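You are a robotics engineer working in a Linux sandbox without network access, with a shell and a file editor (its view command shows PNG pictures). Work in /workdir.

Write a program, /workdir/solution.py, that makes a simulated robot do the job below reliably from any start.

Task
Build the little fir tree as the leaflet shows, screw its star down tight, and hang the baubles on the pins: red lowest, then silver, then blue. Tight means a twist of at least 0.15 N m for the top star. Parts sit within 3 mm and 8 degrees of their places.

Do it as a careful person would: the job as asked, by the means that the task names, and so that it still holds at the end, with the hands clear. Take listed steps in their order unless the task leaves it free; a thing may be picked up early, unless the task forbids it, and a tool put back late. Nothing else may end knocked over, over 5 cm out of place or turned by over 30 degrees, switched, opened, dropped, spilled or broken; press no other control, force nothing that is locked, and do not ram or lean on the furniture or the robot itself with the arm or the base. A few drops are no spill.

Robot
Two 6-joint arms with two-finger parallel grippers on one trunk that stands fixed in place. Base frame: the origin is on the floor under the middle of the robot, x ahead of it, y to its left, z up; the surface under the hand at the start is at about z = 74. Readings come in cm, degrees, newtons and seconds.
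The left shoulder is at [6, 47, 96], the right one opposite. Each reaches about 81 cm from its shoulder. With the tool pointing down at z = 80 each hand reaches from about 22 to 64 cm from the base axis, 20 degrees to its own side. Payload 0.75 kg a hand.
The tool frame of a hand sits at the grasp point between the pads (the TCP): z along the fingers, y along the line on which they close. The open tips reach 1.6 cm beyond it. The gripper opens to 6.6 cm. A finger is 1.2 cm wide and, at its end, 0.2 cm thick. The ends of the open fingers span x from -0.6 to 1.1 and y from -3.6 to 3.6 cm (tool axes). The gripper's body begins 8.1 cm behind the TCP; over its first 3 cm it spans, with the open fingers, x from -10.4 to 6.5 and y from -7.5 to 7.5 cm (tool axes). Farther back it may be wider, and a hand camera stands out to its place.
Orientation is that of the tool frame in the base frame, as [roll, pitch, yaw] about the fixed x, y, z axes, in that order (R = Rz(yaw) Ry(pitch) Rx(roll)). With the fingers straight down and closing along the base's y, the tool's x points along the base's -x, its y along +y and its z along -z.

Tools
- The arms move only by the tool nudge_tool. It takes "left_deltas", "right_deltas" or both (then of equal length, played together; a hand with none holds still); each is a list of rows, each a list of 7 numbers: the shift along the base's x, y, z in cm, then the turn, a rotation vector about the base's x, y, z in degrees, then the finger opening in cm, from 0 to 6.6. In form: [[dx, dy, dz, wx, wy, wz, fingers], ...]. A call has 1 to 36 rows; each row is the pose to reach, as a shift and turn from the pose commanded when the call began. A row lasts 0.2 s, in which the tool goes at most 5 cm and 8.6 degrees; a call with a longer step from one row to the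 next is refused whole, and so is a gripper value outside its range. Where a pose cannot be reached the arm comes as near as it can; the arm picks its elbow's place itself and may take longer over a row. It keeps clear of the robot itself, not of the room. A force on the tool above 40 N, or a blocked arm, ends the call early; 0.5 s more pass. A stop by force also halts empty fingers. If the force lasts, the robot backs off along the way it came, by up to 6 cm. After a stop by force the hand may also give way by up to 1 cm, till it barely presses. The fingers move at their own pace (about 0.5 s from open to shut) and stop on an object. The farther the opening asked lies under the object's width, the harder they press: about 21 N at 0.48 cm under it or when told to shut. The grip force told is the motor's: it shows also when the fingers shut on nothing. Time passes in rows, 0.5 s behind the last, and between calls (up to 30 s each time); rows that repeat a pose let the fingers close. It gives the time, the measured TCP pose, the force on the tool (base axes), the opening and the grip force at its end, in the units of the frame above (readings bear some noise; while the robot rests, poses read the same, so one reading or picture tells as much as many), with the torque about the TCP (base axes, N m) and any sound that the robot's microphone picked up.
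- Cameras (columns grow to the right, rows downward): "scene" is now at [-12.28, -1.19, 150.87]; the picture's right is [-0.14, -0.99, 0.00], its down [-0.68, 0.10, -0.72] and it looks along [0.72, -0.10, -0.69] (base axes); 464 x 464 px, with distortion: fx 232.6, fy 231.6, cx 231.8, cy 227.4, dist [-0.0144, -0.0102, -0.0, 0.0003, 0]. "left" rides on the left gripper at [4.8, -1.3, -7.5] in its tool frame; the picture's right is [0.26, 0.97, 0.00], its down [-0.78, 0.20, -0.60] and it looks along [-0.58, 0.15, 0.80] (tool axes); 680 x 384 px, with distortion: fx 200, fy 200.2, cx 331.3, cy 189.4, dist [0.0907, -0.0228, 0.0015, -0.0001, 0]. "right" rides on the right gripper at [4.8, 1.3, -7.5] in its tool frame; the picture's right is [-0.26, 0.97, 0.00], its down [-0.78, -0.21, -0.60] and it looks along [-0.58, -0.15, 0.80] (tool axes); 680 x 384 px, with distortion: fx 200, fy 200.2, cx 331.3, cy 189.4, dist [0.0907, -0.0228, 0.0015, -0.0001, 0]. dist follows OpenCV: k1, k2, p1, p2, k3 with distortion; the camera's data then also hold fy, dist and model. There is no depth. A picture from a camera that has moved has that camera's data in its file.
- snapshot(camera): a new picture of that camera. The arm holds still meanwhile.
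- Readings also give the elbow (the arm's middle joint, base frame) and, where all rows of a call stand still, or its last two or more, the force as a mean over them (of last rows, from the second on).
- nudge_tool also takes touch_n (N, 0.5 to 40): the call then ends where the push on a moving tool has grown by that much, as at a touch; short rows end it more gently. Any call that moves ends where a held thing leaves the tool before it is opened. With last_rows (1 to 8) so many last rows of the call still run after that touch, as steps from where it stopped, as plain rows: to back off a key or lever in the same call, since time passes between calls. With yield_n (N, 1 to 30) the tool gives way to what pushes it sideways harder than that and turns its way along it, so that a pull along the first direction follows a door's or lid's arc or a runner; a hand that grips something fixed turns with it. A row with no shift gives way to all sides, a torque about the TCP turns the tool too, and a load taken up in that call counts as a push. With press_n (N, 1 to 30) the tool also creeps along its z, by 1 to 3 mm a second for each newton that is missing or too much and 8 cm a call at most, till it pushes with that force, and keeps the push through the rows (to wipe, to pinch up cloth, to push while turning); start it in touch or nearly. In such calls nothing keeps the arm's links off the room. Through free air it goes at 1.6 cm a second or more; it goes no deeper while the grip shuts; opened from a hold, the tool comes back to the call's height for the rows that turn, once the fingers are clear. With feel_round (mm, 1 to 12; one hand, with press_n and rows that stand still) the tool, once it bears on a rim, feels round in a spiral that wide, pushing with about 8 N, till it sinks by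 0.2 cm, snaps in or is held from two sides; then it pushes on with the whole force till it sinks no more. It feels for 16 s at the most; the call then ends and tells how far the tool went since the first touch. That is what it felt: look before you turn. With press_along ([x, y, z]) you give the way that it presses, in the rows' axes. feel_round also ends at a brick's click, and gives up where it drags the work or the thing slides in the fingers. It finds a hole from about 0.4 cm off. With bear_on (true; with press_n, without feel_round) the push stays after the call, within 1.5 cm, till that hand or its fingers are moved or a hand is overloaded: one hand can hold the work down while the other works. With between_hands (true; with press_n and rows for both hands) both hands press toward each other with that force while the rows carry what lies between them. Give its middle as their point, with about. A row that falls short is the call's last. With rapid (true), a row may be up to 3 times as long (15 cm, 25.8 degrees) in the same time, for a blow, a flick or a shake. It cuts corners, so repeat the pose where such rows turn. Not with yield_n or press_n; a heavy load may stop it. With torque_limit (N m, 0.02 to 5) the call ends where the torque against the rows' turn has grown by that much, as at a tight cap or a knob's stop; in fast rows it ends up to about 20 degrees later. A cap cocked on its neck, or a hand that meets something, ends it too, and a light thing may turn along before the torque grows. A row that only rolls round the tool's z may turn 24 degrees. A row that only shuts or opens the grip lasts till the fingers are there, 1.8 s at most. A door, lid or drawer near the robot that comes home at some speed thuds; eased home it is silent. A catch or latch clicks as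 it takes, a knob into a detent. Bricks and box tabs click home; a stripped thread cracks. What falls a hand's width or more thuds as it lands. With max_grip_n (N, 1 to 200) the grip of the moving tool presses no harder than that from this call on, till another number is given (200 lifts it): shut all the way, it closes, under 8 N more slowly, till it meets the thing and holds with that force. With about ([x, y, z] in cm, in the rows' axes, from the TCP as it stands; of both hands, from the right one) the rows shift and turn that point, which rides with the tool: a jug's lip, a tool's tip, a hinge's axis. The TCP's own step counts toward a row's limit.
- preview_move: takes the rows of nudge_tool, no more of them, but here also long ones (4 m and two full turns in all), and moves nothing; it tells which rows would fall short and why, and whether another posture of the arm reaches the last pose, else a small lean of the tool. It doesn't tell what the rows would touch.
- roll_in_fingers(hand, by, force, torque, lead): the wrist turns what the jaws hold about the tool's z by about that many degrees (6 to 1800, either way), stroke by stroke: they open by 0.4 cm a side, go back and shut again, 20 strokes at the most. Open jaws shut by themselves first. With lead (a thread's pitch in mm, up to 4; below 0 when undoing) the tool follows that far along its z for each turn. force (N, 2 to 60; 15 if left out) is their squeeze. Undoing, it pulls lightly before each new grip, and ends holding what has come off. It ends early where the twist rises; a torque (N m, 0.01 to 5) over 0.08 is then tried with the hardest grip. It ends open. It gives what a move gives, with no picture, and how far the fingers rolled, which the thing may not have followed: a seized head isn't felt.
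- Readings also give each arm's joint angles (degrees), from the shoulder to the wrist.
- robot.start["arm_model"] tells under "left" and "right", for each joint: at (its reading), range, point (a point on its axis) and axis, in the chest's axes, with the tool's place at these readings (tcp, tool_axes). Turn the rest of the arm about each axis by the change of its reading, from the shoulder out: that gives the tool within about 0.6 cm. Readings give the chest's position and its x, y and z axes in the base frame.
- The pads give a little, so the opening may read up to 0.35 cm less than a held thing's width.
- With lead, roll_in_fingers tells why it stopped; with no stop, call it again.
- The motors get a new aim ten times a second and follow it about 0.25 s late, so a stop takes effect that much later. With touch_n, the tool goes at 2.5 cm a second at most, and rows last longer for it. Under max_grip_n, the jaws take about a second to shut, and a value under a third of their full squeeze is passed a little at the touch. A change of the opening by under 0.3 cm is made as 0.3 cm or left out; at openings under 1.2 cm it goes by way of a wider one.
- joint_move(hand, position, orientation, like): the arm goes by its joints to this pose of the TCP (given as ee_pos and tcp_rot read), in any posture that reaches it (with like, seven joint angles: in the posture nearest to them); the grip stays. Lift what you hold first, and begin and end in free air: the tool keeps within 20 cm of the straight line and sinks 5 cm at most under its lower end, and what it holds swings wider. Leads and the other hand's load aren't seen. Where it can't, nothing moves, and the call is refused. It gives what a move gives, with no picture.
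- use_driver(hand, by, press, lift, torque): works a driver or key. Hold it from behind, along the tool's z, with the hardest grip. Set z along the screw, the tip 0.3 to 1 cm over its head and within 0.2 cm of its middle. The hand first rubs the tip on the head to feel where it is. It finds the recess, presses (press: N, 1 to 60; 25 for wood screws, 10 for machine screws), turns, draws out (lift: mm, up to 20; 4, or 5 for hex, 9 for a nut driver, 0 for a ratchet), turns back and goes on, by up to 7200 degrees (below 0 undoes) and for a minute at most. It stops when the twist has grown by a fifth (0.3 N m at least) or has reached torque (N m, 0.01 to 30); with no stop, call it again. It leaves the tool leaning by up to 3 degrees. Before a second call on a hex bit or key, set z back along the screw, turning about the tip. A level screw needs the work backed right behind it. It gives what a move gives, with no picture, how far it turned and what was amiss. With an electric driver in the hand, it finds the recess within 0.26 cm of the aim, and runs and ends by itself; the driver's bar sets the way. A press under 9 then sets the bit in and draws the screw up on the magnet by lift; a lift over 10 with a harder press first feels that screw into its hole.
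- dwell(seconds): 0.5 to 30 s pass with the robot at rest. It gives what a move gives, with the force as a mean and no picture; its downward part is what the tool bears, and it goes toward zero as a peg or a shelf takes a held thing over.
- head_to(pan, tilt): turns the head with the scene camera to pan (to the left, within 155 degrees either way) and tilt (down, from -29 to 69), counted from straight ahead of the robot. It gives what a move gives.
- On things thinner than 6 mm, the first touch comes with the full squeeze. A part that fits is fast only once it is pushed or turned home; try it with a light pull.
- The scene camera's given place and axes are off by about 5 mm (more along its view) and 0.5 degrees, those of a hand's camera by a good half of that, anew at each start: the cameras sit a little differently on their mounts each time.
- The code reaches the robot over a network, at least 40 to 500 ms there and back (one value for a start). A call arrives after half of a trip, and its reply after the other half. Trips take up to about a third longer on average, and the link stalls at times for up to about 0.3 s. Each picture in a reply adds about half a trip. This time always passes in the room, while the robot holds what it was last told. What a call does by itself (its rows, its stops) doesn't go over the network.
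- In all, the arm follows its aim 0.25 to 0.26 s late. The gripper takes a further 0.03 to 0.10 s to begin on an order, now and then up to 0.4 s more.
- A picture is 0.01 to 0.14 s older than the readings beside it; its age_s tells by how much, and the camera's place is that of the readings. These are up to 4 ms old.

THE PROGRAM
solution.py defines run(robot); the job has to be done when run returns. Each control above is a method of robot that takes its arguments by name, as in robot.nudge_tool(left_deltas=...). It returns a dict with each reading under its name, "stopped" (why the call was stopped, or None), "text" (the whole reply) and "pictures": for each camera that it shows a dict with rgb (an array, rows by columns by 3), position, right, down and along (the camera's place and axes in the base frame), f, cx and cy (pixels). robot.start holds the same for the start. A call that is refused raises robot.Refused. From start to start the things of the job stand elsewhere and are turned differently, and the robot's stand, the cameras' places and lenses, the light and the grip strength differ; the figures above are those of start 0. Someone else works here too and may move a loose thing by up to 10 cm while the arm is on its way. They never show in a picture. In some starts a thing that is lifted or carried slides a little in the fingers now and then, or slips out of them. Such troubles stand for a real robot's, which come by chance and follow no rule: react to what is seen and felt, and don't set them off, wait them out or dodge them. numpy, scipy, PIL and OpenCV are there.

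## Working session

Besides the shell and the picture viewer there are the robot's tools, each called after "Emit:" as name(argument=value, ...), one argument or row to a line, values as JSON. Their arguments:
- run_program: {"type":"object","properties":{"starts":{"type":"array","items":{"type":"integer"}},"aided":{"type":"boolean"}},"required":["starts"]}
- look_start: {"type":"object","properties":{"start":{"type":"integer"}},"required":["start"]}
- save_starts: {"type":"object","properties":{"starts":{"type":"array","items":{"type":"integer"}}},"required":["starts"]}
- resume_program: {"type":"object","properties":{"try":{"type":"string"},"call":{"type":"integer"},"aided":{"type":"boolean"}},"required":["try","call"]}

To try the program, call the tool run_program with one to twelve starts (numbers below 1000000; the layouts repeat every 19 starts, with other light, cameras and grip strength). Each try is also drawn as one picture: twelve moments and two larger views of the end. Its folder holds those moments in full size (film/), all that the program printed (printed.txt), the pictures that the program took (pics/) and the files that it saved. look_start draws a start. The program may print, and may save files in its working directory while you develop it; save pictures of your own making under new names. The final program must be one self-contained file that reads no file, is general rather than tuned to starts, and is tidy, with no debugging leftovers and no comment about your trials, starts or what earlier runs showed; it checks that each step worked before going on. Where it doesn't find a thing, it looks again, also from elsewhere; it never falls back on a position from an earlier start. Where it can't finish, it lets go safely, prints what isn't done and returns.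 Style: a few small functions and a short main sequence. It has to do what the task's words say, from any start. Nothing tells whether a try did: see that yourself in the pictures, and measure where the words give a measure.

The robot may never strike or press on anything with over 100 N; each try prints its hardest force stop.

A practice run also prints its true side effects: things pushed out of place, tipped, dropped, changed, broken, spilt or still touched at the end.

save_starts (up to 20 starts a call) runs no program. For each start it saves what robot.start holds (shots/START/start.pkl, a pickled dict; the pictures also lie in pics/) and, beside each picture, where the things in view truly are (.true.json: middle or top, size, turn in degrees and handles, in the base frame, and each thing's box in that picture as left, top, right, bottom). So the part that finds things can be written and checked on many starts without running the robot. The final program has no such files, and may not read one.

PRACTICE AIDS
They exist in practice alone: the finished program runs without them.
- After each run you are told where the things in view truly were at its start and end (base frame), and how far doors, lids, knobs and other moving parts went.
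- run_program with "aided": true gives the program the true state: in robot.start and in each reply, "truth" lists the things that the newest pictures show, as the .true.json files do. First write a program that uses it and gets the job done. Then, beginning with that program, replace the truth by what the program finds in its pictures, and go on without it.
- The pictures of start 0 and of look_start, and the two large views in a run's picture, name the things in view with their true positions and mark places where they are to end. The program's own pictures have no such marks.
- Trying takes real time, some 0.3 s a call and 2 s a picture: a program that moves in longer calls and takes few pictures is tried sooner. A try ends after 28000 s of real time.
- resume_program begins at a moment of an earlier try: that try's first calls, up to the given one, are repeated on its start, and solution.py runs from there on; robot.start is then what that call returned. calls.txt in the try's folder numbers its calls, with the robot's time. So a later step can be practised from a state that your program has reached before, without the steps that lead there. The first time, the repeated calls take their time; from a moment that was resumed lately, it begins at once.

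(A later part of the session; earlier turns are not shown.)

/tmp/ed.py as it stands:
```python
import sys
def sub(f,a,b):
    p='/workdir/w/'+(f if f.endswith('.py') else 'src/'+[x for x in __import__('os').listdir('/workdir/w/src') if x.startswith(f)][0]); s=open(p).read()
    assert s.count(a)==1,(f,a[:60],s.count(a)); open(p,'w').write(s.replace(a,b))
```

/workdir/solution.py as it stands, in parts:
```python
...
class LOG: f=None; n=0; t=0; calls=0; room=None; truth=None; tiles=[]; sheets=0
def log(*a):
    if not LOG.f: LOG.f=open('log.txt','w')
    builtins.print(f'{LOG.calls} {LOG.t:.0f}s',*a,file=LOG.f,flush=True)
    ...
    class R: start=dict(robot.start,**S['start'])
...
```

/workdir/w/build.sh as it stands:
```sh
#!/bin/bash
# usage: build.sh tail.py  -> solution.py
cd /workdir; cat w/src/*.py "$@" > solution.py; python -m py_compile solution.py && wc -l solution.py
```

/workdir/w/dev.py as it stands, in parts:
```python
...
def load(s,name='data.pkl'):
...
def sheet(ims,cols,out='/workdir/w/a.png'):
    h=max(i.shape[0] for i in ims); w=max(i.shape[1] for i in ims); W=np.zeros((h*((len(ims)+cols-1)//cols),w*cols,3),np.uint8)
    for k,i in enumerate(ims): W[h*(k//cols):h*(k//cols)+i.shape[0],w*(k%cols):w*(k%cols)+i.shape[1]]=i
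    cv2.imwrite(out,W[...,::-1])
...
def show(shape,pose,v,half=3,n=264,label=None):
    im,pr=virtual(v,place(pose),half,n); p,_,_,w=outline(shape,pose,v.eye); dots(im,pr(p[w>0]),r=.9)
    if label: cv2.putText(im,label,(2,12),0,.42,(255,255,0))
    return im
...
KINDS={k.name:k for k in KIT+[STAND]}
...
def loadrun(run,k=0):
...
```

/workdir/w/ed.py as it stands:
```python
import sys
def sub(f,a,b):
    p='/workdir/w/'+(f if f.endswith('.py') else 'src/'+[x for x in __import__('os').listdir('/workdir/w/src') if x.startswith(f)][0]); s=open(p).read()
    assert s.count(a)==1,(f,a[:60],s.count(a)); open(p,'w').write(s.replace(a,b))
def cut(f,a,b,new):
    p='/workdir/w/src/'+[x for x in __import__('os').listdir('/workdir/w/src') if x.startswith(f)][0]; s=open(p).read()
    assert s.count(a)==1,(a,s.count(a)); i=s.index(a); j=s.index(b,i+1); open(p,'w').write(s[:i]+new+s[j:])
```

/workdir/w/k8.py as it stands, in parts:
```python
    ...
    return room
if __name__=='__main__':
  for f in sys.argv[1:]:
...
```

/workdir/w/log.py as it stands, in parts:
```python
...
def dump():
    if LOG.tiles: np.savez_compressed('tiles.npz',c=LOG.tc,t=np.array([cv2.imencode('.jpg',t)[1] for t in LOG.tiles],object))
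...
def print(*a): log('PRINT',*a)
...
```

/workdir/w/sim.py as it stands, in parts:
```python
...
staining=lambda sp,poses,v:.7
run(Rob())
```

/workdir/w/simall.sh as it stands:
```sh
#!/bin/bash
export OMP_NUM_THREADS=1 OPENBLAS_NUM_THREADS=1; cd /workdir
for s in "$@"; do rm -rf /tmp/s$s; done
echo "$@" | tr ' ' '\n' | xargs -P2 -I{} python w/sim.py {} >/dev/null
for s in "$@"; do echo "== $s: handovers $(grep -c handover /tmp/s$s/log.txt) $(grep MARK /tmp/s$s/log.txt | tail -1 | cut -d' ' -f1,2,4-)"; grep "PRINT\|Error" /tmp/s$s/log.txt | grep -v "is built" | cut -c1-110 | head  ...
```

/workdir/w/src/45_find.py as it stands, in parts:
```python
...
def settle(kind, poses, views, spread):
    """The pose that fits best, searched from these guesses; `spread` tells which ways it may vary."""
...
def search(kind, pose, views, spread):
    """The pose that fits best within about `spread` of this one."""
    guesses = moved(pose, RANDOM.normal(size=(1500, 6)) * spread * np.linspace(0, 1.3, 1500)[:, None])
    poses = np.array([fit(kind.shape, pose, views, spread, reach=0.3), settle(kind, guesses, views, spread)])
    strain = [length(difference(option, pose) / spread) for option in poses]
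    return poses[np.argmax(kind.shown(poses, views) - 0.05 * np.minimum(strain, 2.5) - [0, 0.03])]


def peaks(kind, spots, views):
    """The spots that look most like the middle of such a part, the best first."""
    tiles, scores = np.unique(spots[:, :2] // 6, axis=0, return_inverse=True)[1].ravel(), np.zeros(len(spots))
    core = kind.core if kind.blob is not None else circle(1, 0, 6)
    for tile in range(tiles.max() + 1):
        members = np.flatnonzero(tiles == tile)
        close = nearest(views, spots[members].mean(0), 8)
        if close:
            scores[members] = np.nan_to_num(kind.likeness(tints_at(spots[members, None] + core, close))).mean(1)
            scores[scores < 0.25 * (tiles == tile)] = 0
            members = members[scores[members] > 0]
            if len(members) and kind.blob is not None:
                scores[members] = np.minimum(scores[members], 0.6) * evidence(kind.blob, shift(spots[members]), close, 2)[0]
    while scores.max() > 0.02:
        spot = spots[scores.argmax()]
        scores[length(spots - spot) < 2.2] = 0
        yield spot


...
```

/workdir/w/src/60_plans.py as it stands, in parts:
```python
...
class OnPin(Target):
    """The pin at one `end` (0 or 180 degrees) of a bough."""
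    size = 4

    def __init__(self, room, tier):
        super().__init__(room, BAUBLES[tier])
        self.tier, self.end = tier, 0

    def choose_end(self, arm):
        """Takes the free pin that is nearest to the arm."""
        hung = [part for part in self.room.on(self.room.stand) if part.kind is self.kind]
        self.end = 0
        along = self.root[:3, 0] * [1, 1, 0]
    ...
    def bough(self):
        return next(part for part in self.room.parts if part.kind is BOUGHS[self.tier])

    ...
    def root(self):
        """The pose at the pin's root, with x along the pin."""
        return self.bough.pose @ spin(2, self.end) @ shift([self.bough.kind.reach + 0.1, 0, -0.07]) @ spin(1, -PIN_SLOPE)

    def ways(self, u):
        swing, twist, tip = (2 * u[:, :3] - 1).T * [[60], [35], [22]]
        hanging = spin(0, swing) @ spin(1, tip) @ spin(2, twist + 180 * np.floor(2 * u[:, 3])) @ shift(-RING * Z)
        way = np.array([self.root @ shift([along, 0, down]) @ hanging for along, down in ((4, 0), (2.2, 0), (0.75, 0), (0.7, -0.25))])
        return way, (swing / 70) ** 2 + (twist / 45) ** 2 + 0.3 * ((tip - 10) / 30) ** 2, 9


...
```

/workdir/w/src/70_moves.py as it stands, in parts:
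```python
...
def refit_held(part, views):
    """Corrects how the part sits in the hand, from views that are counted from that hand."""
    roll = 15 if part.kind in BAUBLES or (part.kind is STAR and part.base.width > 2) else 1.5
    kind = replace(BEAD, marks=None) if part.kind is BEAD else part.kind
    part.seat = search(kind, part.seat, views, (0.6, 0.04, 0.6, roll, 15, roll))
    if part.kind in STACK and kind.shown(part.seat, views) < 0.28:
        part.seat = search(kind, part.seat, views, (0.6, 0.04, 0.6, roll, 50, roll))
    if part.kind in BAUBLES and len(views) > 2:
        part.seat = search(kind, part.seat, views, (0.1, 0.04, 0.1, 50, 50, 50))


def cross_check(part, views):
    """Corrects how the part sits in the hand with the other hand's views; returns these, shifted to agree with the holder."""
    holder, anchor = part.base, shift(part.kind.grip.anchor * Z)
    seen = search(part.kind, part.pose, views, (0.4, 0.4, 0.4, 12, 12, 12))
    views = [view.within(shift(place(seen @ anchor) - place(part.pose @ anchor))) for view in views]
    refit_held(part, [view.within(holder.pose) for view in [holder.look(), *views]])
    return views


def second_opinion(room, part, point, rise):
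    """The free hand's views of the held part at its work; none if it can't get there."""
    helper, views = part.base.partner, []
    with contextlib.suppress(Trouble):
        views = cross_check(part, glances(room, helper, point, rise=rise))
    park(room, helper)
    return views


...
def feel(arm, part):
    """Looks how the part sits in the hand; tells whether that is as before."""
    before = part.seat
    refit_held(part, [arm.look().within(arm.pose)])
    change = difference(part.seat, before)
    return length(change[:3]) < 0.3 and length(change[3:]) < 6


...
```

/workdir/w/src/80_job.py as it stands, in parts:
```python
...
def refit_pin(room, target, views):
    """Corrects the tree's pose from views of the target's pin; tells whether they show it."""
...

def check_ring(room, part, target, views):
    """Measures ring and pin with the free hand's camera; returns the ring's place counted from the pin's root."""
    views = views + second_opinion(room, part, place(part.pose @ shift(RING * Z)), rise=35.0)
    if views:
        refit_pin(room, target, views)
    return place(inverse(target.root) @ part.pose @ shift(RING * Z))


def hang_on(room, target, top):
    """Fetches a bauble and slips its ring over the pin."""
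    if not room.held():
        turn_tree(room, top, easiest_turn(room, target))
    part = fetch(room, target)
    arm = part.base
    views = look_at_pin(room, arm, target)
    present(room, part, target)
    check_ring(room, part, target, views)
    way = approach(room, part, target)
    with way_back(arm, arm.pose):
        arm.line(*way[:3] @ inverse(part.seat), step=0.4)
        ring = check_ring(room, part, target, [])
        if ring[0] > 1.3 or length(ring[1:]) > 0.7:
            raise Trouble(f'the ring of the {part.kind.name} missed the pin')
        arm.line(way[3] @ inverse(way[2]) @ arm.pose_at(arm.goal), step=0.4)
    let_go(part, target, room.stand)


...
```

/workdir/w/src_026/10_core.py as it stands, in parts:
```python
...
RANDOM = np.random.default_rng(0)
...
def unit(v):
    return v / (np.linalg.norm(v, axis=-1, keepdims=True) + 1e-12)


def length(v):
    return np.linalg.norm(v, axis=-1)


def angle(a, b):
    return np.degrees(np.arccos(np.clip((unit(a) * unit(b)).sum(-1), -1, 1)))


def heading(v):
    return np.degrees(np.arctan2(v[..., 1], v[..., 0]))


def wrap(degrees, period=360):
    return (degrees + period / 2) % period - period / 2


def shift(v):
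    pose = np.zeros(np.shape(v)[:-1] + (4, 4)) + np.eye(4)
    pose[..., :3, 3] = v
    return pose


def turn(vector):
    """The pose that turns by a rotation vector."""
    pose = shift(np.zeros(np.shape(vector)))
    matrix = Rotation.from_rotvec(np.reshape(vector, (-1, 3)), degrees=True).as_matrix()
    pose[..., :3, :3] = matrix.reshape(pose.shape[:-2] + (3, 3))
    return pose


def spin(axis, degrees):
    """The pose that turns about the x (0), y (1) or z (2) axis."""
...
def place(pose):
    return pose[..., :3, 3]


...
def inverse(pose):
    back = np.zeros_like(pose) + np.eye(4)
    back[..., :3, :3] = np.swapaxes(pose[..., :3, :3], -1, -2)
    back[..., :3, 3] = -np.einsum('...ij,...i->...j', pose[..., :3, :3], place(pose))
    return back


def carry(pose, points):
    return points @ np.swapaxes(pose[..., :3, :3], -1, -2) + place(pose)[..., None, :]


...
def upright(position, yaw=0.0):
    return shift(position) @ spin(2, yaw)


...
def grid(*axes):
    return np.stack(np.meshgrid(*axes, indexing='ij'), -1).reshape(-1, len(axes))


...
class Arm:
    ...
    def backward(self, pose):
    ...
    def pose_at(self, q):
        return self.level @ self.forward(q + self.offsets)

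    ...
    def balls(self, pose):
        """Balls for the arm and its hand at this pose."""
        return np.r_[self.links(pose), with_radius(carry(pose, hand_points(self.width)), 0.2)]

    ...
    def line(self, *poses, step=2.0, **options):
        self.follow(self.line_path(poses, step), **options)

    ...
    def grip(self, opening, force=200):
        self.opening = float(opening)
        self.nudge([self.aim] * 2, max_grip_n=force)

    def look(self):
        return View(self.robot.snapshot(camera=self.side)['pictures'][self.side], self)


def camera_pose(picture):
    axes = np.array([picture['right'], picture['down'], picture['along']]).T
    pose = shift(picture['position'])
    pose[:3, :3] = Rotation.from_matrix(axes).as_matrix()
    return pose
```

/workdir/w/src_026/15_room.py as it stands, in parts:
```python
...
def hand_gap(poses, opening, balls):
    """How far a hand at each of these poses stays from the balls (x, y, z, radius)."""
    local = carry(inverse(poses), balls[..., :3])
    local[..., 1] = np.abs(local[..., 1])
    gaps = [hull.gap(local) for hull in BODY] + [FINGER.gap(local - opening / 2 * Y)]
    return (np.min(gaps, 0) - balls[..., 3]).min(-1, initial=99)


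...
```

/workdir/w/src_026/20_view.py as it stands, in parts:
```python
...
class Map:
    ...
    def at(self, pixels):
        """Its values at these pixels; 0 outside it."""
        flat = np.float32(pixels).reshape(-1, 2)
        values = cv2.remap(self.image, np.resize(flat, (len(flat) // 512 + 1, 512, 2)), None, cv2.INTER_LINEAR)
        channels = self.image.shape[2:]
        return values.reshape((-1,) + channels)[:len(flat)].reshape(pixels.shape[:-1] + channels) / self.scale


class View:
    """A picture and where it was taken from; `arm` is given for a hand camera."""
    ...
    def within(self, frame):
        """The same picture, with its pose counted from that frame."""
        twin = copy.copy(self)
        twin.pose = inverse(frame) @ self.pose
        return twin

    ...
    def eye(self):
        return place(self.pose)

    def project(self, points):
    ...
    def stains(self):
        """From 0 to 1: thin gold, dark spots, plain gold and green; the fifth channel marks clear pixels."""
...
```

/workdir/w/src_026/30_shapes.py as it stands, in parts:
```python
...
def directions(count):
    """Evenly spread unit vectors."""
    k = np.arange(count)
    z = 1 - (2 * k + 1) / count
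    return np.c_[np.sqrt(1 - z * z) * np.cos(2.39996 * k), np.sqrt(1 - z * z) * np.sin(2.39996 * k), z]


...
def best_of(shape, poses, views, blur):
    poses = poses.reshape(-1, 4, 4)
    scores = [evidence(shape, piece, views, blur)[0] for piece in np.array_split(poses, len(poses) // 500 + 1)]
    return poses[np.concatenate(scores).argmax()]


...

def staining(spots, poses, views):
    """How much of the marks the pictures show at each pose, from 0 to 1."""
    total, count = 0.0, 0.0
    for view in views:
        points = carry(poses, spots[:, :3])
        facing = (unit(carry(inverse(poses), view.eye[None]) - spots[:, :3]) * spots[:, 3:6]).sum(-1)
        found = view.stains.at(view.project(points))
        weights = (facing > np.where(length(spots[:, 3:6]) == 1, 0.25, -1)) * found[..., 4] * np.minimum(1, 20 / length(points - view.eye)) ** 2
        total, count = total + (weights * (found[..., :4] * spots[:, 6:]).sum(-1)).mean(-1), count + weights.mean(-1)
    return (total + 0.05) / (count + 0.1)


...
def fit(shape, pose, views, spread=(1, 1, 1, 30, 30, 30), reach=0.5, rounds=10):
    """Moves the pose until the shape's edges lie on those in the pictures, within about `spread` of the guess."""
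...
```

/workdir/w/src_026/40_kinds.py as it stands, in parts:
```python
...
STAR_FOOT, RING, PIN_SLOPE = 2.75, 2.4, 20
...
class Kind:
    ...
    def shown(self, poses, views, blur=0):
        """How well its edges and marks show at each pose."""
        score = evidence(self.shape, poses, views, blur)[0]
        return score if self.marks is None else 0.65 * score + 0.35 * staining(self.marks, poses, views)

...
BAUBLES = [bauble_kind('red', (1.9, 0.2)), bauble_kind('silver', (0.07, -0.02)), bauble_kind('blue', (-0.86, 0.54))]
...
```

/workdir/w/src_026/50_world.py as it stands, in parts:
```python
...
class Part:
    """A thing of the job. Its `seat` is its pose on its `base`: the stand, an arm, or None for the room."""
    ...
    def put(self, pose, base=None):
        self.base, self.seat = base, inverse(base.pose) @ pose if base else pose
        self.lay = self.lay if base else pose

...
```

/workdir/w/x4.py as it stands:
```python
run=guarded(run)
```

```bash
cd /workdir; export OMP_NUM_THREADS=1 OPENBLAS_NUM_THREADS=1; cat > w/p1.py <<'E'
exec(open('/workdir/w/ed.py').read())
cut('80',"def check_ring(","def hang_on(",'''def check_ring(room, part, target, views):
    """Measures ring and pin anew, if possible with the free hand too; returns the ring's place counted from the pin's root."""
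    more = second_opinion(room, part, place(part.pose @ shift(RING * Z)), rise=35.0)
    if more:
        refit_pin(room, target, views + more)
    else:
        feel(part.base, part)
    return place(inverse(target.root) @ part.pose @ shift(RING * Z))


''')
sub('80',"ring = check_ring(room, part, target, [])","ring = check_ring(room, part, target, views)")
sub('80',"arm.line(way[3] @ inverse(way[2]) @ arm.pose_at(arm.goal), step=0.4)","arm.line(shift(target.root[:3, :3] @ (target.WAY[-1] - ring)) @ arm.pose, step=0.4)")
sub('60','''    """The pin at one `end` (0 or 180 degrees) of a bough."""
    size = 4
''','''    """The pin at one `end` (0 or 180 degrees) of a bough."""
    size = 4
    WAY = np.array([[4, 0, 0], [2.2, 0, 0], [0.75, 0, 0], [0.7, 0, -0.25]])     # of the ring, counted from the pin's root
''')
sub('60',"way = np.array([self.root @ shift([along, 0, down]) @ hanging for along, down in ((4, 0), (2.2, 0), (0.75, 0), (0.7, -0.25))])","way = self.root @ shift(self.WAY)[:, None] @ hanging")
E
python w/p1.py; cat > w/t26.py <<'E'
exec(open('/workdir/w/dev.py').read())
def raw(run,lo,hi):
    N=[int(l.split()[0]) for l in open(f'/workdir/runs/{run}/calls.txt') if 'snapshot' in l]
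    F=sorted((f for f in glob.glob(f'/workdir/runs/{run}/pics/*.json') if 'true' not in f),key=lambda f:int(os.path.basename(f).split('_')[0]))
    out=[]
    for n,f in zip(N[::-1],F[::-1]):
        if lo<=n<=hi: p=json.load(open(f)); p['rgb']=cv2.imread(f[:-4]+'png')[...,::-1].copy(); out.insert(0,(os.path.basename(f)[:-5].split('_')[1],p))
    return out
ims=[]
for run in sys.argv[1:]:
    room=loadrun(run,0); L=[l.split() for l in open(f'/workdir/runs/{run}/log.txt')]
    for k,l in enumerate(L):
        if len(l)>2 and l[2]=='cross' and L[k-1][4]=='bauble':
            n=int(l[0]); kind=KINDS[L[k-1][3]+' bauble']; R=raw(run,n-8,n)[-3:]
            H=room.arms[R[2][0]=='right']; O=H.partner; H.width=2.42; O.width=3
            H.joints=H.backward(camera_pose(R[2][1])@inverse(H.given_mount)); V=[View(p,O) for c,p in R[:2]]
            O.joints=V[1].joints; own=View(R[2][1],H); H.look=lambda own=own:own
            W=[own.within(H.pose)]
            c=best_of(kind.blob,shift(grid(np.arange(-1,1.5,.1),[0],np.arange(0,1.8,.1))),W,1)
            res=[]
            for t in range(4):
                p=Part(kind,np.eye(4)); p.base=H; p.seat=c@turn(Rotation.random(random_state=t).as_rotvec(degrees=True)) if t<2 else best@turn(45*unit(RANDOM.normal(size=3)))
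                S=cross_check(p,V); res.append((kind.shown(p.pose,[own]+S),p.seat))
                best=max(res,key=lambda r:r[0])[1]
            print(run[-7:],n,kind.name[:4],'was',L[k-1][6],[f'{s:.2f}/{length(place(P@shift(RING*Z))-place(best@shift(RING*Z))):.1f}/{abs(wrap(angle(P[:3,0],best[:3,0]),180)):.0f}' for s,P in res],flush=True)
E
(python w/t26.py 026_start53 026_start49 > w/o1.txt & python w/t26.py 026_start50 026_start54 > w/o2.txt; wait); cat w/o1.txt w/o2.txt
```

```text
start53 589 red  was 0.54 ['0.16/2.7/37', '0.25/3.2/77', '0.62/0.0/0', '0.38/1.5/12']
start53 645 red  was 0.52 ['0.50/0.4/86', '0.27/4.4/49', '0.35/1.0/74', '0.53/0.0/0']
start53 680 silv was 0.44 ['0.17/4.6/73', '0.28/0.0/0', '0.25/1.6/55', '0.26/1.6/49']
start53 779 silv was 0.58 ['0.32/3.6/78', '0.44/0.2/50', '0.55/0.0/0', '0.50/2.1/50']
start53 834 silv was 0.40 ['0.13/4.8/53', '0.19/0.7/53', '0.28/0.0/0', '0.24/1.2/35']
start53 911 blue was 0.64 ['0.28/4.1/85', '0.48/0.0/0', '0.39/4.0/84', '0.31/1.4/41']
start53 984 blue was 0.33 ['0.37/1.5/51', '0.32/3.8/69', '0.33/1.8/84', '0.47/0.0/0']
start53 1136 blue was 0.48 ['0.43/3.9/81', '0.52/0.2/46', '0.55/0.0/0', '0.54/0.1/12']
start49 564 red  was 0.47 ['0.53/0.8/13', '0.33/3.3/71', '0.39/0.7/18', '0.59/0.0/0']
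start49 622 red  was 0.57 ['0.46/2.3/81', '0.39/2.2/63', '0.43/2.3/52', '0.56/0.0/0']
start49 696 silv was 0.57 ['0.38/0.0/0', '0.31/3.9/41', '0.33/1.7/34', '0.31/1.8/38']
start49 750 silv was 0.59 ['0.32/0.5/21', '0.66/0.0/0', '0.65/0.0/1', '0.54/0.2/28']
start49 786 blue was 0.49 ['0.37/2.7/31', '0.23/2.0/38', '0.54/0.0/0', '0.42/1.7/56']
start49 824 blue was 0.50 ['0.41/0.0/0', '0.27/5.0/67', '0.23/1.7/43', '0.36/1.6/13']
start50 560 red  was 0.54 ['0.29/3.9/38', '0.39/0.0/2', '0.34/1.6/43', '0.41/0.0/0']
start50 640 red  was 0.60 ['0.23/3.0/75', '0.30/3.0/59', '0.56/0.0/0', '0.40/0.6/31']
start50 677 silv was 0.51 ['0.48/2.9/67', '0.55/0.0/0', '0.53/0.1/6', '0.55/0.3/9']
start50 714 silv was 0.48 ['0.35/2.6/75', '0.34/3.1/37', '0.48/0.0/0', '0.34/2.1/51']
start50 749 blue was 0.59 ['0.37/3.6/77', '0.60/0.0/0', '0.56/0.4/29', '0.59/0.7/8']
start50 809 blue was 0.42 ['0.36/4.5/74', '0.41/0.0/0', '0.34/0.9/27', '0.29/1.3/36']
start54 584 red  was 0.53 ['0.49/0.2/40', '0.54/0.0/0', '0.49/0.3/6', '0.50/0.2/26']
start54 659 red  was 0.61 ['0.31/4.7/12', '0.41/3.1/27', '0.60/0.1/1', '0.68/0.0/0']
start54 697 silv was 0.58 ['0.40/2.3/53', '0.47/2.1/55', '0.49/0.0/0', '0.36/0.4/11']
start54 733 silv was 0.49 ['0.18/4.4/78', '0.51/0.0/0', '0.41/0.2/29', '0.48/0.1/3']
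start54 769 blue was 0.60 ['0.37/2.0/64', '0.59/0.1/2', '0.35/1.8/81', '0.60/0.0/0']
start54 840 blue was 0.56 ['0.34/4.7/38', '0.53/0.1/24', '0.56/0.0/0', '0.46/0.8/39']
```

```bash
cd /workdir; export OMP_NUM_THREADS=1 OPENBLAS_NUM_THREADS=1; cat > w/p1.py <<'E'
exec(open('/workdir/w/ed.py').read())
sub('70','''    if part.kind in BAUBLES and len(views) > 2:
        part.seat = search(kind, part.seat, views, (0.1, 0.04, 0.1, 50, 50, 50))
''','')
sub('45','''def peaks(''','''def find_ring(kind, pose, views):
    """A bauble's pose with the ball where it is; the ring is moved if it shows clearly better elsewhere."""
    ways = directions(600)[:, None]
    guesses = shift(place(pose)) @ spin(2, heading(ways)) @ spin(1, angle(ways, Z)) @ spin(2, np.arange(0, 180, 30))
    poses = np.array([pose, settle(kind, guesses.reshape(-1, 4, 4), views, (0.1, 0.1, 0.1, 30, 30, 30))])
    return poses[np.argmax(kind.shown(poses, views) - [0, 0.05])]


def peaks(''')
cut('70',"def cross_check(","def second_opinion(",'''def cross_check(part, views):
    """Corrects how the part sits in the hand with the other hand's views; returns these, shifted to agree with the holder."""
    holder, kind, anchor = part.base, part.kind, shift(part.kind.grip.anchor * Z)
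    own, body = holder.look(), replace(kind, shape=kind.blob, marks=None) if kind in BAUBLES else kind
    seen = search(body, part.pose, views, (0.4, 0.4, 0.4, 12, 12, 12))
    views = [view.within(shift(place(seen @ anchor) - place(part.pose @ anchor))) for view in views]
    if kind in BAUBLES:
        part.put(find_ring(kind, part.pose, [own, *views]), holder)
    refit_held(part, [view.within(holder.pose) for view in [own, *views]])
    return views


''')
E
python w/p1.py; (python w/t26.py 026_start53 026_start49 > w/o1.txt & python w/t26.py 026_start50 026_start54 > w/o2.txt; wait); cat w/o1.txt w/o2.txt
```

```text
start53 589 red  was 0.54 ['0.49/0.1/81', '0.53/0.0/0', '0.50/4.0/66', '0.53/0.2/27']
start53 645 red  was 0.52 ['0.53/0.0/0', '0.52/0.5/32', '0.52/0.6/39', '0.52/0.0/1']
start53 680 silv was 0.44 ['0.25/1.7/17', '0.45/1.0/77', '0.46/0.0/0', '0.36/4.4/90']
start53 779 silv was 0.58 ['0.66/0.1/1', '0.61/3.5/44', '0.62/3.5/43', '0.67/0.0/0']
start53 834 silv was 0.40 ['0.43/0.2/6', '0.38/3.0/76', '0.46/0.0/0', '0.36/3.0/41']
start53 911 blue was 0.64 ['0.43/1.8/29', '0.43/4.2/82', '0.58/0.1/1', '0.60/0.0/0']
start53 984 blue was 0.33 ['0.51/0.1/6', '0.42/0.2/22', '0.54/0.0/0', '0.50/0.1/4']
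start53 1136 blue was 0.48 ['0.56/0.0/0', '0.50/1.2/39', '0.52/0.2/6', '0.52/0.2/6']
start49 564 red  was 0.47 ['0.56/0.0/0', '0.38/0.7/55', '0.55/0.1/8', '0.54/3.5/64']
start49 622 red  was 0.57 ['0.50/2.2/47', '0.57/0.0/9', '0.45/2.3/53', '0.59/0.0/0']
start49 696 silv was 0.57 ['0.52/4.1/42', '0.60/0.0/2', '0.60/0.0/0', '0.35/4.2/21']
start49 750 silv was 0.59 ['0.68/0.0/1', '0.68/0.0/1', '0.68/0.0/1', '0.68/0.0/0']
start49 786 blue was 0.49 ['0.52/0.1/4', '0.46/3.6/77', '0.46/1.5/32', '0.55/0.0/0']
start49 824 blue was 0.50 ['0.39/4.1/34', '0.39/4.1/34', '0.50/4.2/35', '0.66/0.0/0']
start50 560 red  was 0.54 ['0.55/0.0/0', '0.55/0.1/1', '0.51/0.1/3', '0.55/0.0/0']
start50 640 red  was 0.60 ['0.53/0.0/0', '0.35/4.2/73', '0.53/0.1/5', '0.30/1.4/31']
start50 677 silv was 0.51 ['0.58/0.3/15', '0.58/0.3/16', '0.60/0.0/0', '0.59/0.2/22']
start50 714 silv was 0.48 ['0.57/0.1/5', '0.57/0.0/0', '0.44/2.1/59', '0.57/0.1/5']
start50 749 blue was 0.59 ['0.57/0.1/5', '0.57/0.2/12', '0.59/0.0/0', '0.58/0.3/8']
start50 809 blue was 0.42 ['0.51/3.9/49', '0.54/0.8/61', '0.57/0.0/0', '0.57/0.2/9']
start54 584 red  was 0.53 ['0.57/0.0/2', '0.56/0.0/2', '0.61/0.0/0', '0.52/0.0/1']
start54 659 red  was 0.61 ['0.52/3.4/41', '0.55/2.5/31', '0.66/0.0/1', '0.68/0.0/0']
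start54 697 silv was 0.58 ['0.48/2.2/76', '0.24/3.0/84', '0.60/0.0/0', '0.40/1.1/37']
start54 733 silv was 0.49 ['0.43/3.4/36', '0.37/3.0/13', '0.54/0.1/2', '0.56/0.0/0']
start54 769 blue was 0.60 ['0.60/0.0/2', '0.59/2.0/86', '0.61/0.0/0', '0.61/0.0/0']
start54 840 blue was 0.56 ['0.65/0.0/0', '0.51/2.7/57', '0.29/1.2/38', '0.46/4.6/47']
```

```bash
cd /workdir; export OMP_NUM_THREADS=1 OPENBLAS_NUM_THREADS=1; cat > w/t27.py <<'E'
exec(open('/workdir/w/t26.py').read().split("ims=[]")[0])
def cases(runs):
  for run in runs:
    room=loadrun(run,0); L=[l.split() for l in open(f'/workdir/runs/{run}/log.txt')]
    for k,l in enumerate(L):
        if len(l)>2 and l[2]=='cross' and L[k-1][4]=='bauble':
            n=int(l[0]); kind=KINDS[L[k-1][3]+' bauble']; R=raw(run,n-8,n)[-3:]
            H=room.arms[R[2][0]=='right']; O=H.partner; H.width=2.42; O.width=3
            H.joints=H.backward(camera_pose(R[2][1])@inverse(H.given_mount)); V=[View(p,O) for c,p in R[:2]]
            O.joints=V[1].joints; own=View(R[2][1],H); H.look=lambda own=own:own
            sh=np.array(' '.join(l[3:]).split(']')[0].replace('[','').split(),float)
            yield run,n,kind,H,own,V,[v.within(shift(-sh)).within(H.pose) for v in V]+[own.within(H.pose)],float(L[k-1][6])
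def ringscore(kind,poses,views):
    total,count=0,0; spots=kind.marks
    for view in views:
        points = carry(poses, spots[:, :3])
        facing = (unit(carry(inverse(poses), view.eye[None]) - spots[:, :3]) * spots[:, 3:6]).sum(-1)
        found = view.stains.at(view.project(points))
        weights = (facing > -1) * found[..., 4] * np.minimum(1, 20 / length(points - view.eye)) ** 2
        total, count = total + (weights * found[..., 0]).mean(-1), count + weights.mean(-1)
    return total,count
if __name__=='__main__':
  ims=[]; out={}
  for run,n,kind,H,own,V,W,was in cases(sys.argv[2:]):
    c=fit(kind.blob,best_of(kind.blob,shift(grid(np.arange(-1,1.5,.1),[0],np.arange(0,1.8,.1))),W,1),W,(.3,.04,.3,.1,.1,.1),reach=.25)
    ways = directions(1200)[:, None]; G=(shift(place(c)) @ spin(2, heading(ways)) @ spin(1, angle(ways, Z)) @ spin(2, np.arange(0, 180, 20))).reshape(-1,4,4)
    t,k=ringscore(kind,G,W); s=t/(k+1); o=np.argsort(-s)
    P=settle(kind,G[o[:30]],W,(.1,.04,.1,30,30,30)); far=length(place(G@shift(RING*Z))-place(P@shift(RING*Z)))>1.2
    t1,k1=ringscore(kind,P,W); j=np.flatnonzero(far)[s[far].argmax()]
    print(run[-2:],n,kind.name[:4],'was %.2f now %.2f  ring %.2f/%.2f -> %.2f | other %.2f/%.2f -> %.2f shown %.2f gap %.1f'%(was,kind.shown(P,W),t1,k1,t1/(k1+1),t[j],k[j],s[j],kind.shown(G[j],W),hand_gap(inverse(G[j]),2.5,kind.balls[1:])),flush=True)
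    out[run,n]=P
    for v in W: ims.append(show(kind.shape,P,v,3.6,150))
  pickle.dump((out,ims),open(f'/workdir/w/rings{sys.argv[1]}.pkl','wb'))
E
(python w/t27.py 1 026_start53 026_start49 > w/o1.txt & python w/t27.py 2 026_start50 026_start54 > w/o2.txt; wait); cat w/o1.txt w/o2.txt; python - <<'E'
exec(open('/workdir/w/dev.py').read())
sheet(sum([pickle.load(open(f'/workdir/w/rings{k}.pkl','rb'))[1] for k in (1,2)],[]),12)
E
```

```text
53 589 red  was 0.54 now 0.56  ring 1.15/1.57 -> 0.45 | other 1.09/2.40 -> 0.32 shown 0.35 gap 0.9
53 645 red  was 0.52 now 0.56  ring 1.28/1.48 -> 0.52 | other 1.17/1.85 -> 0.41 shown 0.34 gap 0.9
53 680 silv was 0.44 now 0.50  ring 1.52/1.82 -> 0.54 | other 0.75/1.21 -> 0.34 shown 0.36 gap 0.4
53 779 silv was 0.58 now 0.58  ring 1.62/1.98 -> 0.54 | other 0.77/0.92 -> 0.40 shown 0.47 gap -0.2
53 834 silv was 0.40 now 0.42  ring 1.46/2.00 -> 0.49 | other 1.39/2.57 -> 0.39 shown 0.35 gap 1.5
53 911 blue was 0.64 now 0.59  ring 1.53/2.15 -> 0.49 | other 0.68/2.00 -> 0.23 shown 0.31 gap 0.7
53 984 blue was 0.33 now 0.60  ring 2.17/2.60 -> 0.60 | other 1.32/2.00 -> 0.44 shown 0.44 gap 1.4
53 1136 blue was 0.48 now 0.57  ring 1.54/1.69 -> 0.57 | other 0.71/1.19 -> 0.32 shown 0.32 gap 0.6
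49 564 red  was 0.47 now 0.52  ring 0.81/1.36 -> 0.34 | other 1.11/2.49 -> 0.32 shown 0.31 gap 0.8
49 622 red  was 0.57 now 0.58  ring 0.97/1.30 -> 0.42 | other 0.70/1.40 -> 0.29 shown 0.36 gap 0.3
49 696 silv was 0.57 now 0.58  ring 1.68/2.28 -> 0.51 | other 0.89/2.32 -> 0.27 shown 0.28 gap 0.8
49 750 silv was 0.59 now 0.62  ring 2.31/2.80 -> 0.61 | other 1.02/2.25 -> 0.31 shown 0.31 gap 0.8
49 786 blue was 0.49 now 0.57  ring 0.83/1.07 -> 0.40 | other 1.01/1.65 -> 0.38 shown 0.37 gap 1.0
49 824 blue was 0.50 now 0.57  ring 1.76/2.00 -> 0.59 | other 0.70/1.40 -> 0.29 shown 0.33 gap 0.4
50 560 red  was 0.54 now 0.59  ring 1.56/2.00 -> 0.52 | other 0.95/1.99 -> 0.32 shown 0.33 gap 0.7
50 640 red  was 0.60 now 0.63  ring 1.90/2.39 -> 0.56 | other 1.18/2.83 -> 0.31 shown 0.30 gap 1.0
50 677 silv was 0.51 now 0.60  ring 1.21/1.47 -> 0.49 | other 0.76/1.36 -> 0.32 shown 0.40 gap 0.3
50 714 silv was 0.48 now 0.55  ring 0.86/1.00 -> 0.43 | other 0.48/1.15 -> 0.23 shown 0.29 gap 0.4
50 749 blue was 0.59 now 0.59  ring 0.93/1.27 -> 0.41 | other 1.00/2.05 -> 0.33 shown 0.24 gap 1.1
50 809 blue was 0.42 now 0.49  ring 1.32/1.78 -> 0.47 | other 1.21/2.00 -> 0.40 shown 0.37 gap 0.3
54 584 red  was 0.53 now 0.56  ring 1.39/1.69 -> 0.52 | other 1.43/2.36 -> 0.43 shown 0.36 gap 0.4
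54 659 red  was 0.61 now 0.67  ring 2.05/2.13 -> 0.65 | other 0.80/2.00 -> 0.27 shown 0.34 gap 0.6
54 697 silv was 0.58 now 0.54  ring 1.25/1.60 -> 0.48 | other 0.99/3.00 -> 0.25 shown 0.23 gap 1.2
54 733 silv was 0.49 now 0.53  ring 1.66/2.00 -> 0.55 | other 0.93/1.95 -> 0.32 shown 0.34 gap 0.6
54 769 blue was 0.60 now 0.62  ring 0.91/1.14 -> 0.43 | other 1.00/1.89 -> 0.35 shown 0.32 gap 1.1
54 840 blue was 0.56 now 0.61  ring 0.99/1.10 -> 0.47 | other 0.84/1.00 -> 0.42 shown 0.49 gap 0.5
```

View /workdir/w/a.png

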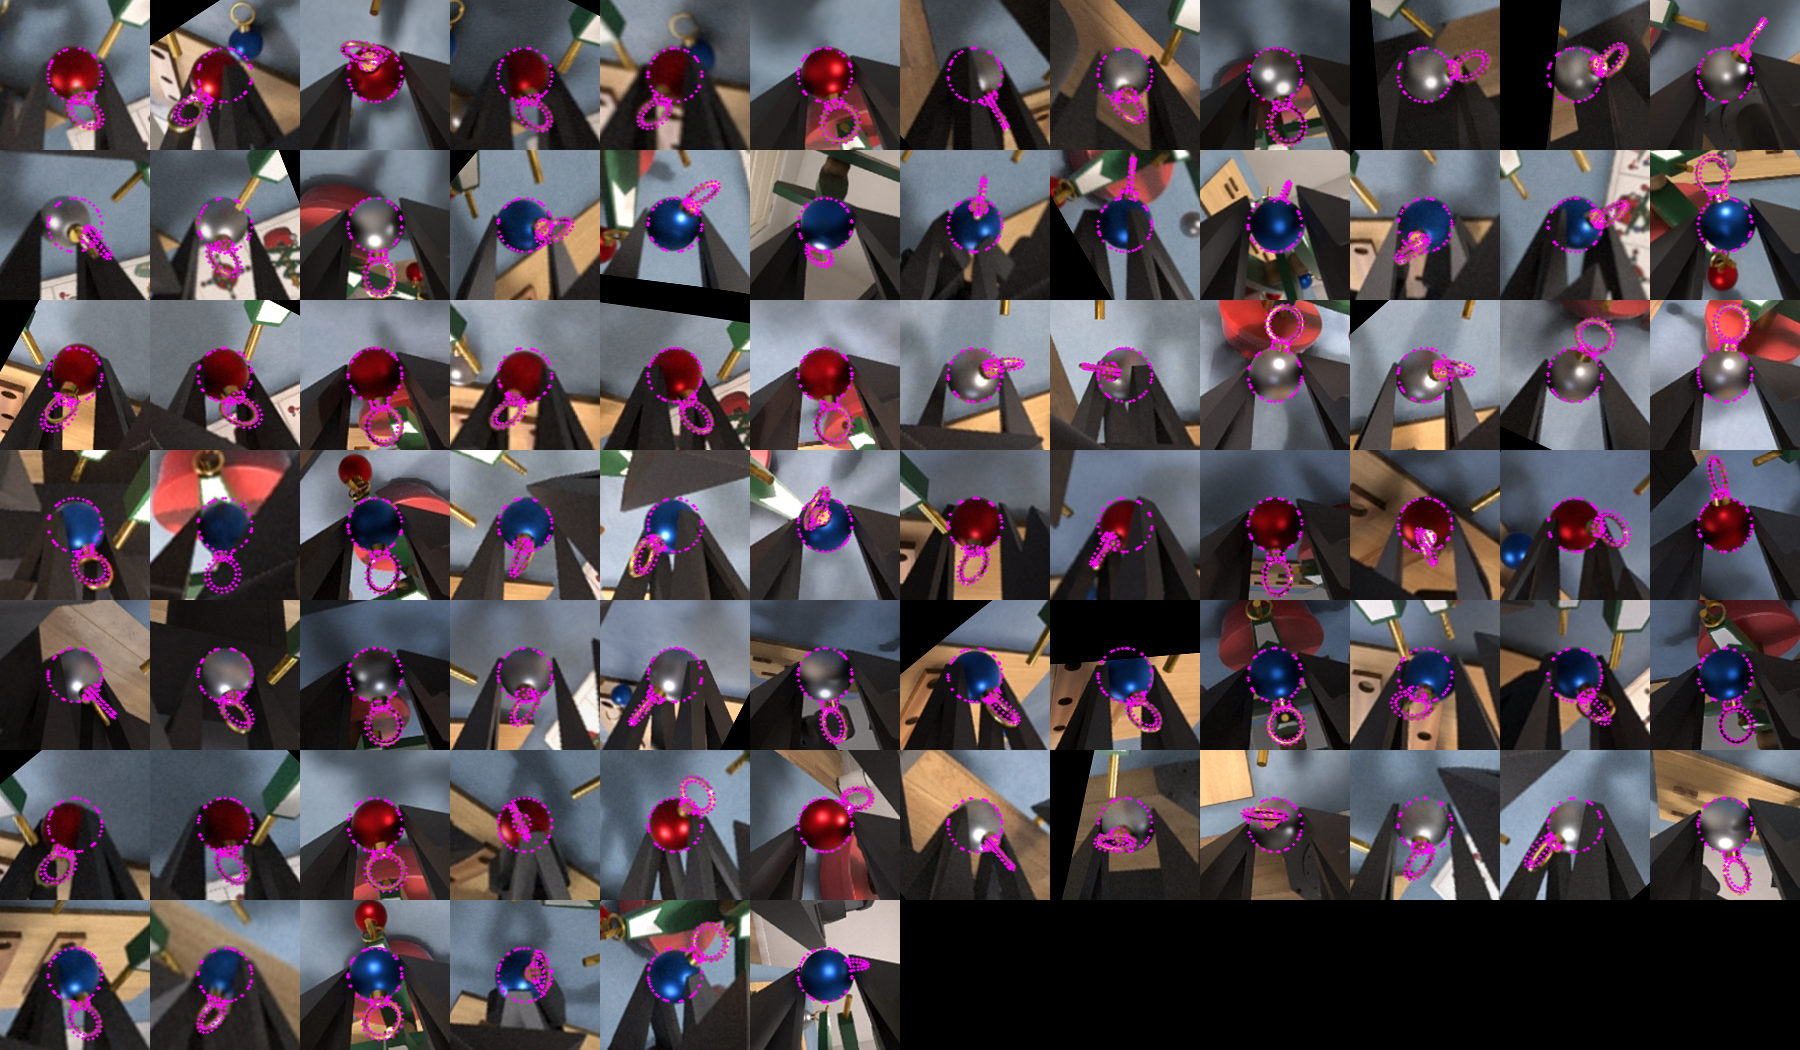

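```bash
cd /workdir; export OMP_NUM_THREADS=1 OPENBLAS_NUM_THREADS=1; cat > w/p1.py <<'E'
exec(open('/workdir/w/ed.py').read())
sub('30','''def staining(spots, poses, views):
    """How much of the marks the pictures show at each pose, from 0 to 1."""''','''def staining(spots, poses, views, doubt=0.1):
    """How much of the marks the pictures show at each pose, from 0 to 1; `doubt` counts against hidden ones."""''')
sub('30',"(count + 0.1)","(count + doubt)")
cut('45',"def find_ring(","def peaks(",'''def find_ring(kind, pose, views):
    """A bauble's pose, turned about its ball if the ring shows clearly better elsewhere."""
    centre, ways = place(fit(kind.blob, pose, views, (0.3, 0.3, 0.3, 0.1, 0.1, 0.1), reach=0.25)), directions(1200)[:, None]
    guesses = (upright(centre, heading(ways)) @ spin(1, angle(ways, Z)) @ spin(2, np.arange(0, 180, 20))).reshape(-1, 4, 4)
    best = guesses[np.argsort(-staining(kind.marks, guesses, views, doubt=1.0))[:30]]
    poses = np.array([pose, settle(kind, best, views, (0.1, 0.1, 0.1, 30, 30, 30))])
    return poses[np.argmax(kind.shown(poses, views) - [0, 0.04])]


''')
cut('70',"def cross_check(","def second_opinion(",'''def cross_check(part, views):
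    """Corrects how the part sits in the hand with the other hand's views; returns these, shifted to agree with the holder."""
    holder, anchor = part.base, shift(part.kind.grip.anchor * Z)
    seen = search(part.kind, part.pose, views, (0.4, 0.4, 0.4, 12, 12, 12))
    views = [view.within(shift(place(seen @ anchor) - place(part.pose @ anchor))) for view in views]
    refit_held(part, [view.within(holder.pose) for view in [holder.look(), *views]])
    return views


''')
sub('70','''        part.seat = search(kind, part.seat, views, (0.6, 0.04, 0.6, roll, 50, roll))
''','''        part.seat = search(kind, part.seat, views, (0.6, 0.04, 0.6, roll, 50, roll))
    if part.kind in BAUBLES and len(views) > 2:
        part.seat = find_ring(kind, part.seat, views)
''')
E
python w/p1.py; cat > w/t28.py <<'E'
src=open('/workdir/w/t27.py').read().split("if __name__")[0]; exec(src)
T={}
for k in (1,2): T.update(pickle.load(open(f'/workdir/w/rings{k}.pkl','rb'))[0])
for run,n,kind,H,own,V,W,was in cases(sys.argv[1:]):
    best=T[run,n]; res=[]
    for a in (3,10,20,45,90):
        p=Part(kind,np.eye(4)); p.base=H; p.seat=shift(unit(place(H.mount))*RANDOM.normal()*.15*[1,0,1])@best@turn(a*unit(RANDOM.normal(size=3)))
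        S=cross_check(p,V); res.append((kind.shown(p.pose,[own]+S),p.seat))
    print(run[-2:],n,kind.name[:4],*[f'{s:.2f}/{length(place(P@shift(RING*Z))-place(best@shift(RING*Z))):.1f}/{abs(wrap(angle(P[:3,0],best[:3,0]),180)):.0f}' for s,P in res],sep='  ',flush=True)
E
(python w/t28.py 026_start53 026_start49 > w/o1.txt & python w/t28.py 026_start50 026_start54 > w/o2.txt; wait); cat w/o1.txt w/o2.txt
```

```text
53  589  red   0.51/0.0/0  0.57/0.1/4  0.46/0.3/5  0.61/0.1/3  0.57/0.2/4
53  645  red   0.60/0.3/4  0.58/0.1/3  0.56/0.1/8  0.60/0.2/6  0.55/0.2/6
53  680  silv  0.47/0.2/3  0.46/0.3/6  0.47/0.3/6  0.46/0.2/7  0.38/2.6/48
53  779  silv  0.68/0.1/1  0.67/0.2/0  0.67/0.1/2  0.58/3.6/53  0.62/0.4/3
53  834  silv  0.47/0.1/3  0.47/0.2/2  0.43/0.2/4  0.48/0.5/10  0.37/0.0/9
53  911  blue  0.62/0.2/2  0.63/0.2/1  0.64/0.2/2  0.34/0.5/21  0.64/0.2/2
53  984  blue  0.60/0.3/2  0.57/0.2/1  0.58/0.1/1  0.57/0.1/2  0.34/3.6/20
53  1136  blue  0.52/0.3/3  0.52/0.1/2  0.51/0.3/7  0.48/0.2/3  0.49/0.2/4
49  564  red   0.54/0.1/3  0.55/0.0/6  0.53/0.6/21  0.53/0.3/8  0.56/0.1/8
49  622  red   0.53/0.4/4  0.58/0.5/7  0.61/0.3/5  0.55/0.1/3  0.61/0.4/23
49  696  silv  0.58/0.1/1  0.41/0.2/8  0.59/0.1/0  0.57/0.0/1  0.59/0.1/1
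49  750  silv  0.68/0.2/4  0.69/0.0/2  0.66/0.1/7  0.39/0.9/15  0.46/0.5/8
49  786  blue  0.53/0.1/2  0.55/0.3/3  0.55/0.2/3  0.57/0.2/3  0.56/0.0/1
49  824  blue  0.62/0.2/4  0.63/0.1/4  0.64/0.1/4  0.51/2.6/13  0.42/2.6/15
50  560  red   0.60/0.0/1  0.59/0.1/2  0.62/0.2/2  0.51/0.4/4  0.59/0.1/1
50  640  red   0.65/0.2/1  0.65/0.0/1  0.64/0.0/0  0.55/0.0/3  0.49/0.3/2
50  677  silv  0.60/0.1/4  0.59/0.2/8  0.58/0.5/14  0.47/0.1/29  0.55/0.5/7
50  714  silv  0.57/0.1/2  0.58/0.1/3  0.58/0.2/2  0.54/0.2/1  0.58/0.3/1
50  749  blue  0.62/0.4/6  0.62/0.3/7  0.58/0.1/3  0.58/0.1/11  0.58/0.1/3
50  809  blue  0.46/0.1/4  0.53/0.1/14  0.49/0.1/4  0.57/0.1/35  0.52/0.0/8
54  584  red   0.58/0.3/4  0.49/0.1/9  0.53/0.2/4  0.44/0.6/6  0.52/0.1/4
54  659  red   0.60/0.3/3  0.60/0.1/3  0.65/0.1/1  0.63/0.1/8  0.48/1.5/22
54  697  silv  0.60/0.0/0  0.59/0.0/3  0.49/0.1/0  0.26/3.5/33  0.56/0.0/0
54  733  silv  0.51/0.4/2  0.50/0.2/4  0.60/0.1/5  0.35/2.7/16  0.45/0.1/6
54  769  blue  0.60/0.2/3  0.59/0.1/5  0.62/0.3/5  0.62/0.0/3  0.61/0.1/4
54  840  blue  0.65/0.3/1  0.60/0.2/6  0.61/0.3/5  0.63/0.1/4  0.60/0.4/5
```

```bash
cd /workdir; export OMP_NUM_THREADS=1 OPENBLAS_NUM_THREADS=1; cat > w/p1.py <<'E'
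exec(open('/workdir/w/ed.py').read())
sub('70','''    seen = search(part.kind, part.pose, views, (0.4, 0.4, 0.4, 12, 12, 12))
''','''    body = replace(part.kind, shape=part.kind.blob, marks=None) if part.kind in BAUBLES else part.kind
    seen = search(body, part.pose, views, (0.4, 0.4, 0.4, 12, 12, 12))
''')
E
python w/p1.py; (python w/t28.py 026_start53 026_start49 > w/o1.txt & python w/t28.py 026_start50 026_start54 > w/o2.txt; wait); cat w/o1.txt w/o2.txt
```

```text
53  589  red   0.60/0.0/0  0.57/0.2/4  0.60/0.1/5  0.61/0.1/3  0.59/0.2/4
53  645  red   0.58/0.2/4  0.58/0.1/5  0.60/0.1/4  0.60/0.2/3  0.55/0.1/6
53  680  silv  0.47/0.2/3  0.47/0.3/7  0.45/0.2/10  0.48/0.3/14  0.40/1.5/83
53  779  silv  0.67/0.1/1  0.66/0.2/0  0.67/0.1/2  0.65/0.1/1  0.60/0.1/1
53  834  silv  0.48/0.2/5  0.47/0.1/8  0.44/0.3/5  0.47/0.4/10  0.46/0.1/5
53  911  blue  0.62/0.2/1  0.62/0.2/1  0.63/0.2/2  0.64/0.3/2  0.63/0.2/2
53  984  blue  0.61/0.3/2  0.58/0.2/1  0.58/0.1/1  0.58/0.1/1  0.60/0.1/1
53  1136  blue  0.51/0.2/3  0.54/0.1/2  0.57/0.2/5  0.50/0.2/4  0.54/0.1/5
49  564  red   0.59/0.2/10  0.61/0.1/9  0.49/0.3/9  0.51/0.3/12  0.53/0.1/11
49  622  red   0.56/0.4/6  0.58/0.4/3  0.57/0.3/11  0.56/0.1/3  0.60/0.2/3
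49  696  silv  0.58/0.1/1  0.57/0.1/2  0.58/0.2/1  0.58/0.0/1  0.59/0.1/1
49  750  silv  0.68/0.2/3  0.69/0.0/2  0.66/0.1/7  0.67/0.1/2  0.70/0.0/2
49  786  blue  0.58/0.0/1  0.56/0.2/2  0.56/0.7/12  0.59/0.1/2  0.59/0.1/2
49  824  blue  0.63/0.2/4  0.61/0.1/4  0.64/0.0/4  0.62/0.1/5  0.61/0.1/5
50  560  red   0.62/0.1/1  0.58/0.2/1  0.62/0.2/1  0.63/0.2/1  0.61/0.1/2
50  640  red   0.60/0.2/0  0.62/0.1/1  0.63/0.0/0  0.62/0.1/1  0.62/0.1/1
50  677  silv  0.60/0.1/3  0.59/0.1/3  0.58/0.5/15  0.60/0.2/1  0.54/0.5/9
50  714  silv  0.58/0.1/2  0.58/0.1/3  0.58/0.2/4  0.59/0.2/2  0.56/0.4/6
50  749  blue  0.63/0.3/5  0.64/0.3/7  0.64/0.2/5  0.58/0.1/13  0.62/0.1/6
50  809  blue  0.51/0.2/38  0.54/0.1/13  0.52/0.1/18  0.56/0.1/37  0.50/0.2/36
54  584  red   0.53/0.3/4  0.47/0.0/7  0.52/0.1/2  0.49/0.1/22  0.61/0.3/2
54  659  red   0.57/0.3/2  0.64/0.1/1  0.66/0.1/3  0.61/0.2/1  0.46/0.9/14
54  697  silv  0.62/0.1/0  0.61/0.1/3  0.62/0.2/0  0.61/0.2/0  0.60/0.0/0
54  733  silv  0.46/0.3/1  0.46/0.1/6  0.52/0.1/5  0.61/0.1/4  0.52/0.1/7
54  769  blue  0.59/0.2/4  0.59/0.2/5  0.64/0.2/5  0.63/0.0/3  0.63/0.1/4
54  840  blue  0.61/0.4/4  0.62/0.3/8  0.62/0.3/3  0.56/4.1/90  0.65/0.4/3
```

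```bash
cd /workdir; sed -i 's/^run(Rob())/find_ring=lambda k,p,v:p\nrun(Rob())/' w/sim.py; w/build.sh w/log.py w/x4.py; w/simall.sh 0 13; grep -c ring /tmp/s0/log.txt; grep "ring\|let go.*bauble" /tmp/s0/log.txt | head -6
```

```text
2246 solution.py
== 0: handovers 1 808 1868s 25 decorate blue bauble cpu 109
217 447s PRINT there was no room to pick the long bough up
== 13: handovers 1 857 2038s 25 decorate blue bauble cpu 110
12
506 1092s ring [ 4. -0.  0.]
514 1115s ring [ 0.75 -0.    0.  ]
515 1116s let go red bauble right lag [-0. -0.  0.] f [0.  0.7 0.2] [ 0.7  -0.   -0.25]
565 1240s ring [ 4. -0. -0.]
574 1267s ring [ 0.75 -0.   -0.  ]
575 1268s let go red bauble right lag [-0. -0.  0.] f [0.  0.7 0.2] [ 0.7  -0.   -0.25]
```

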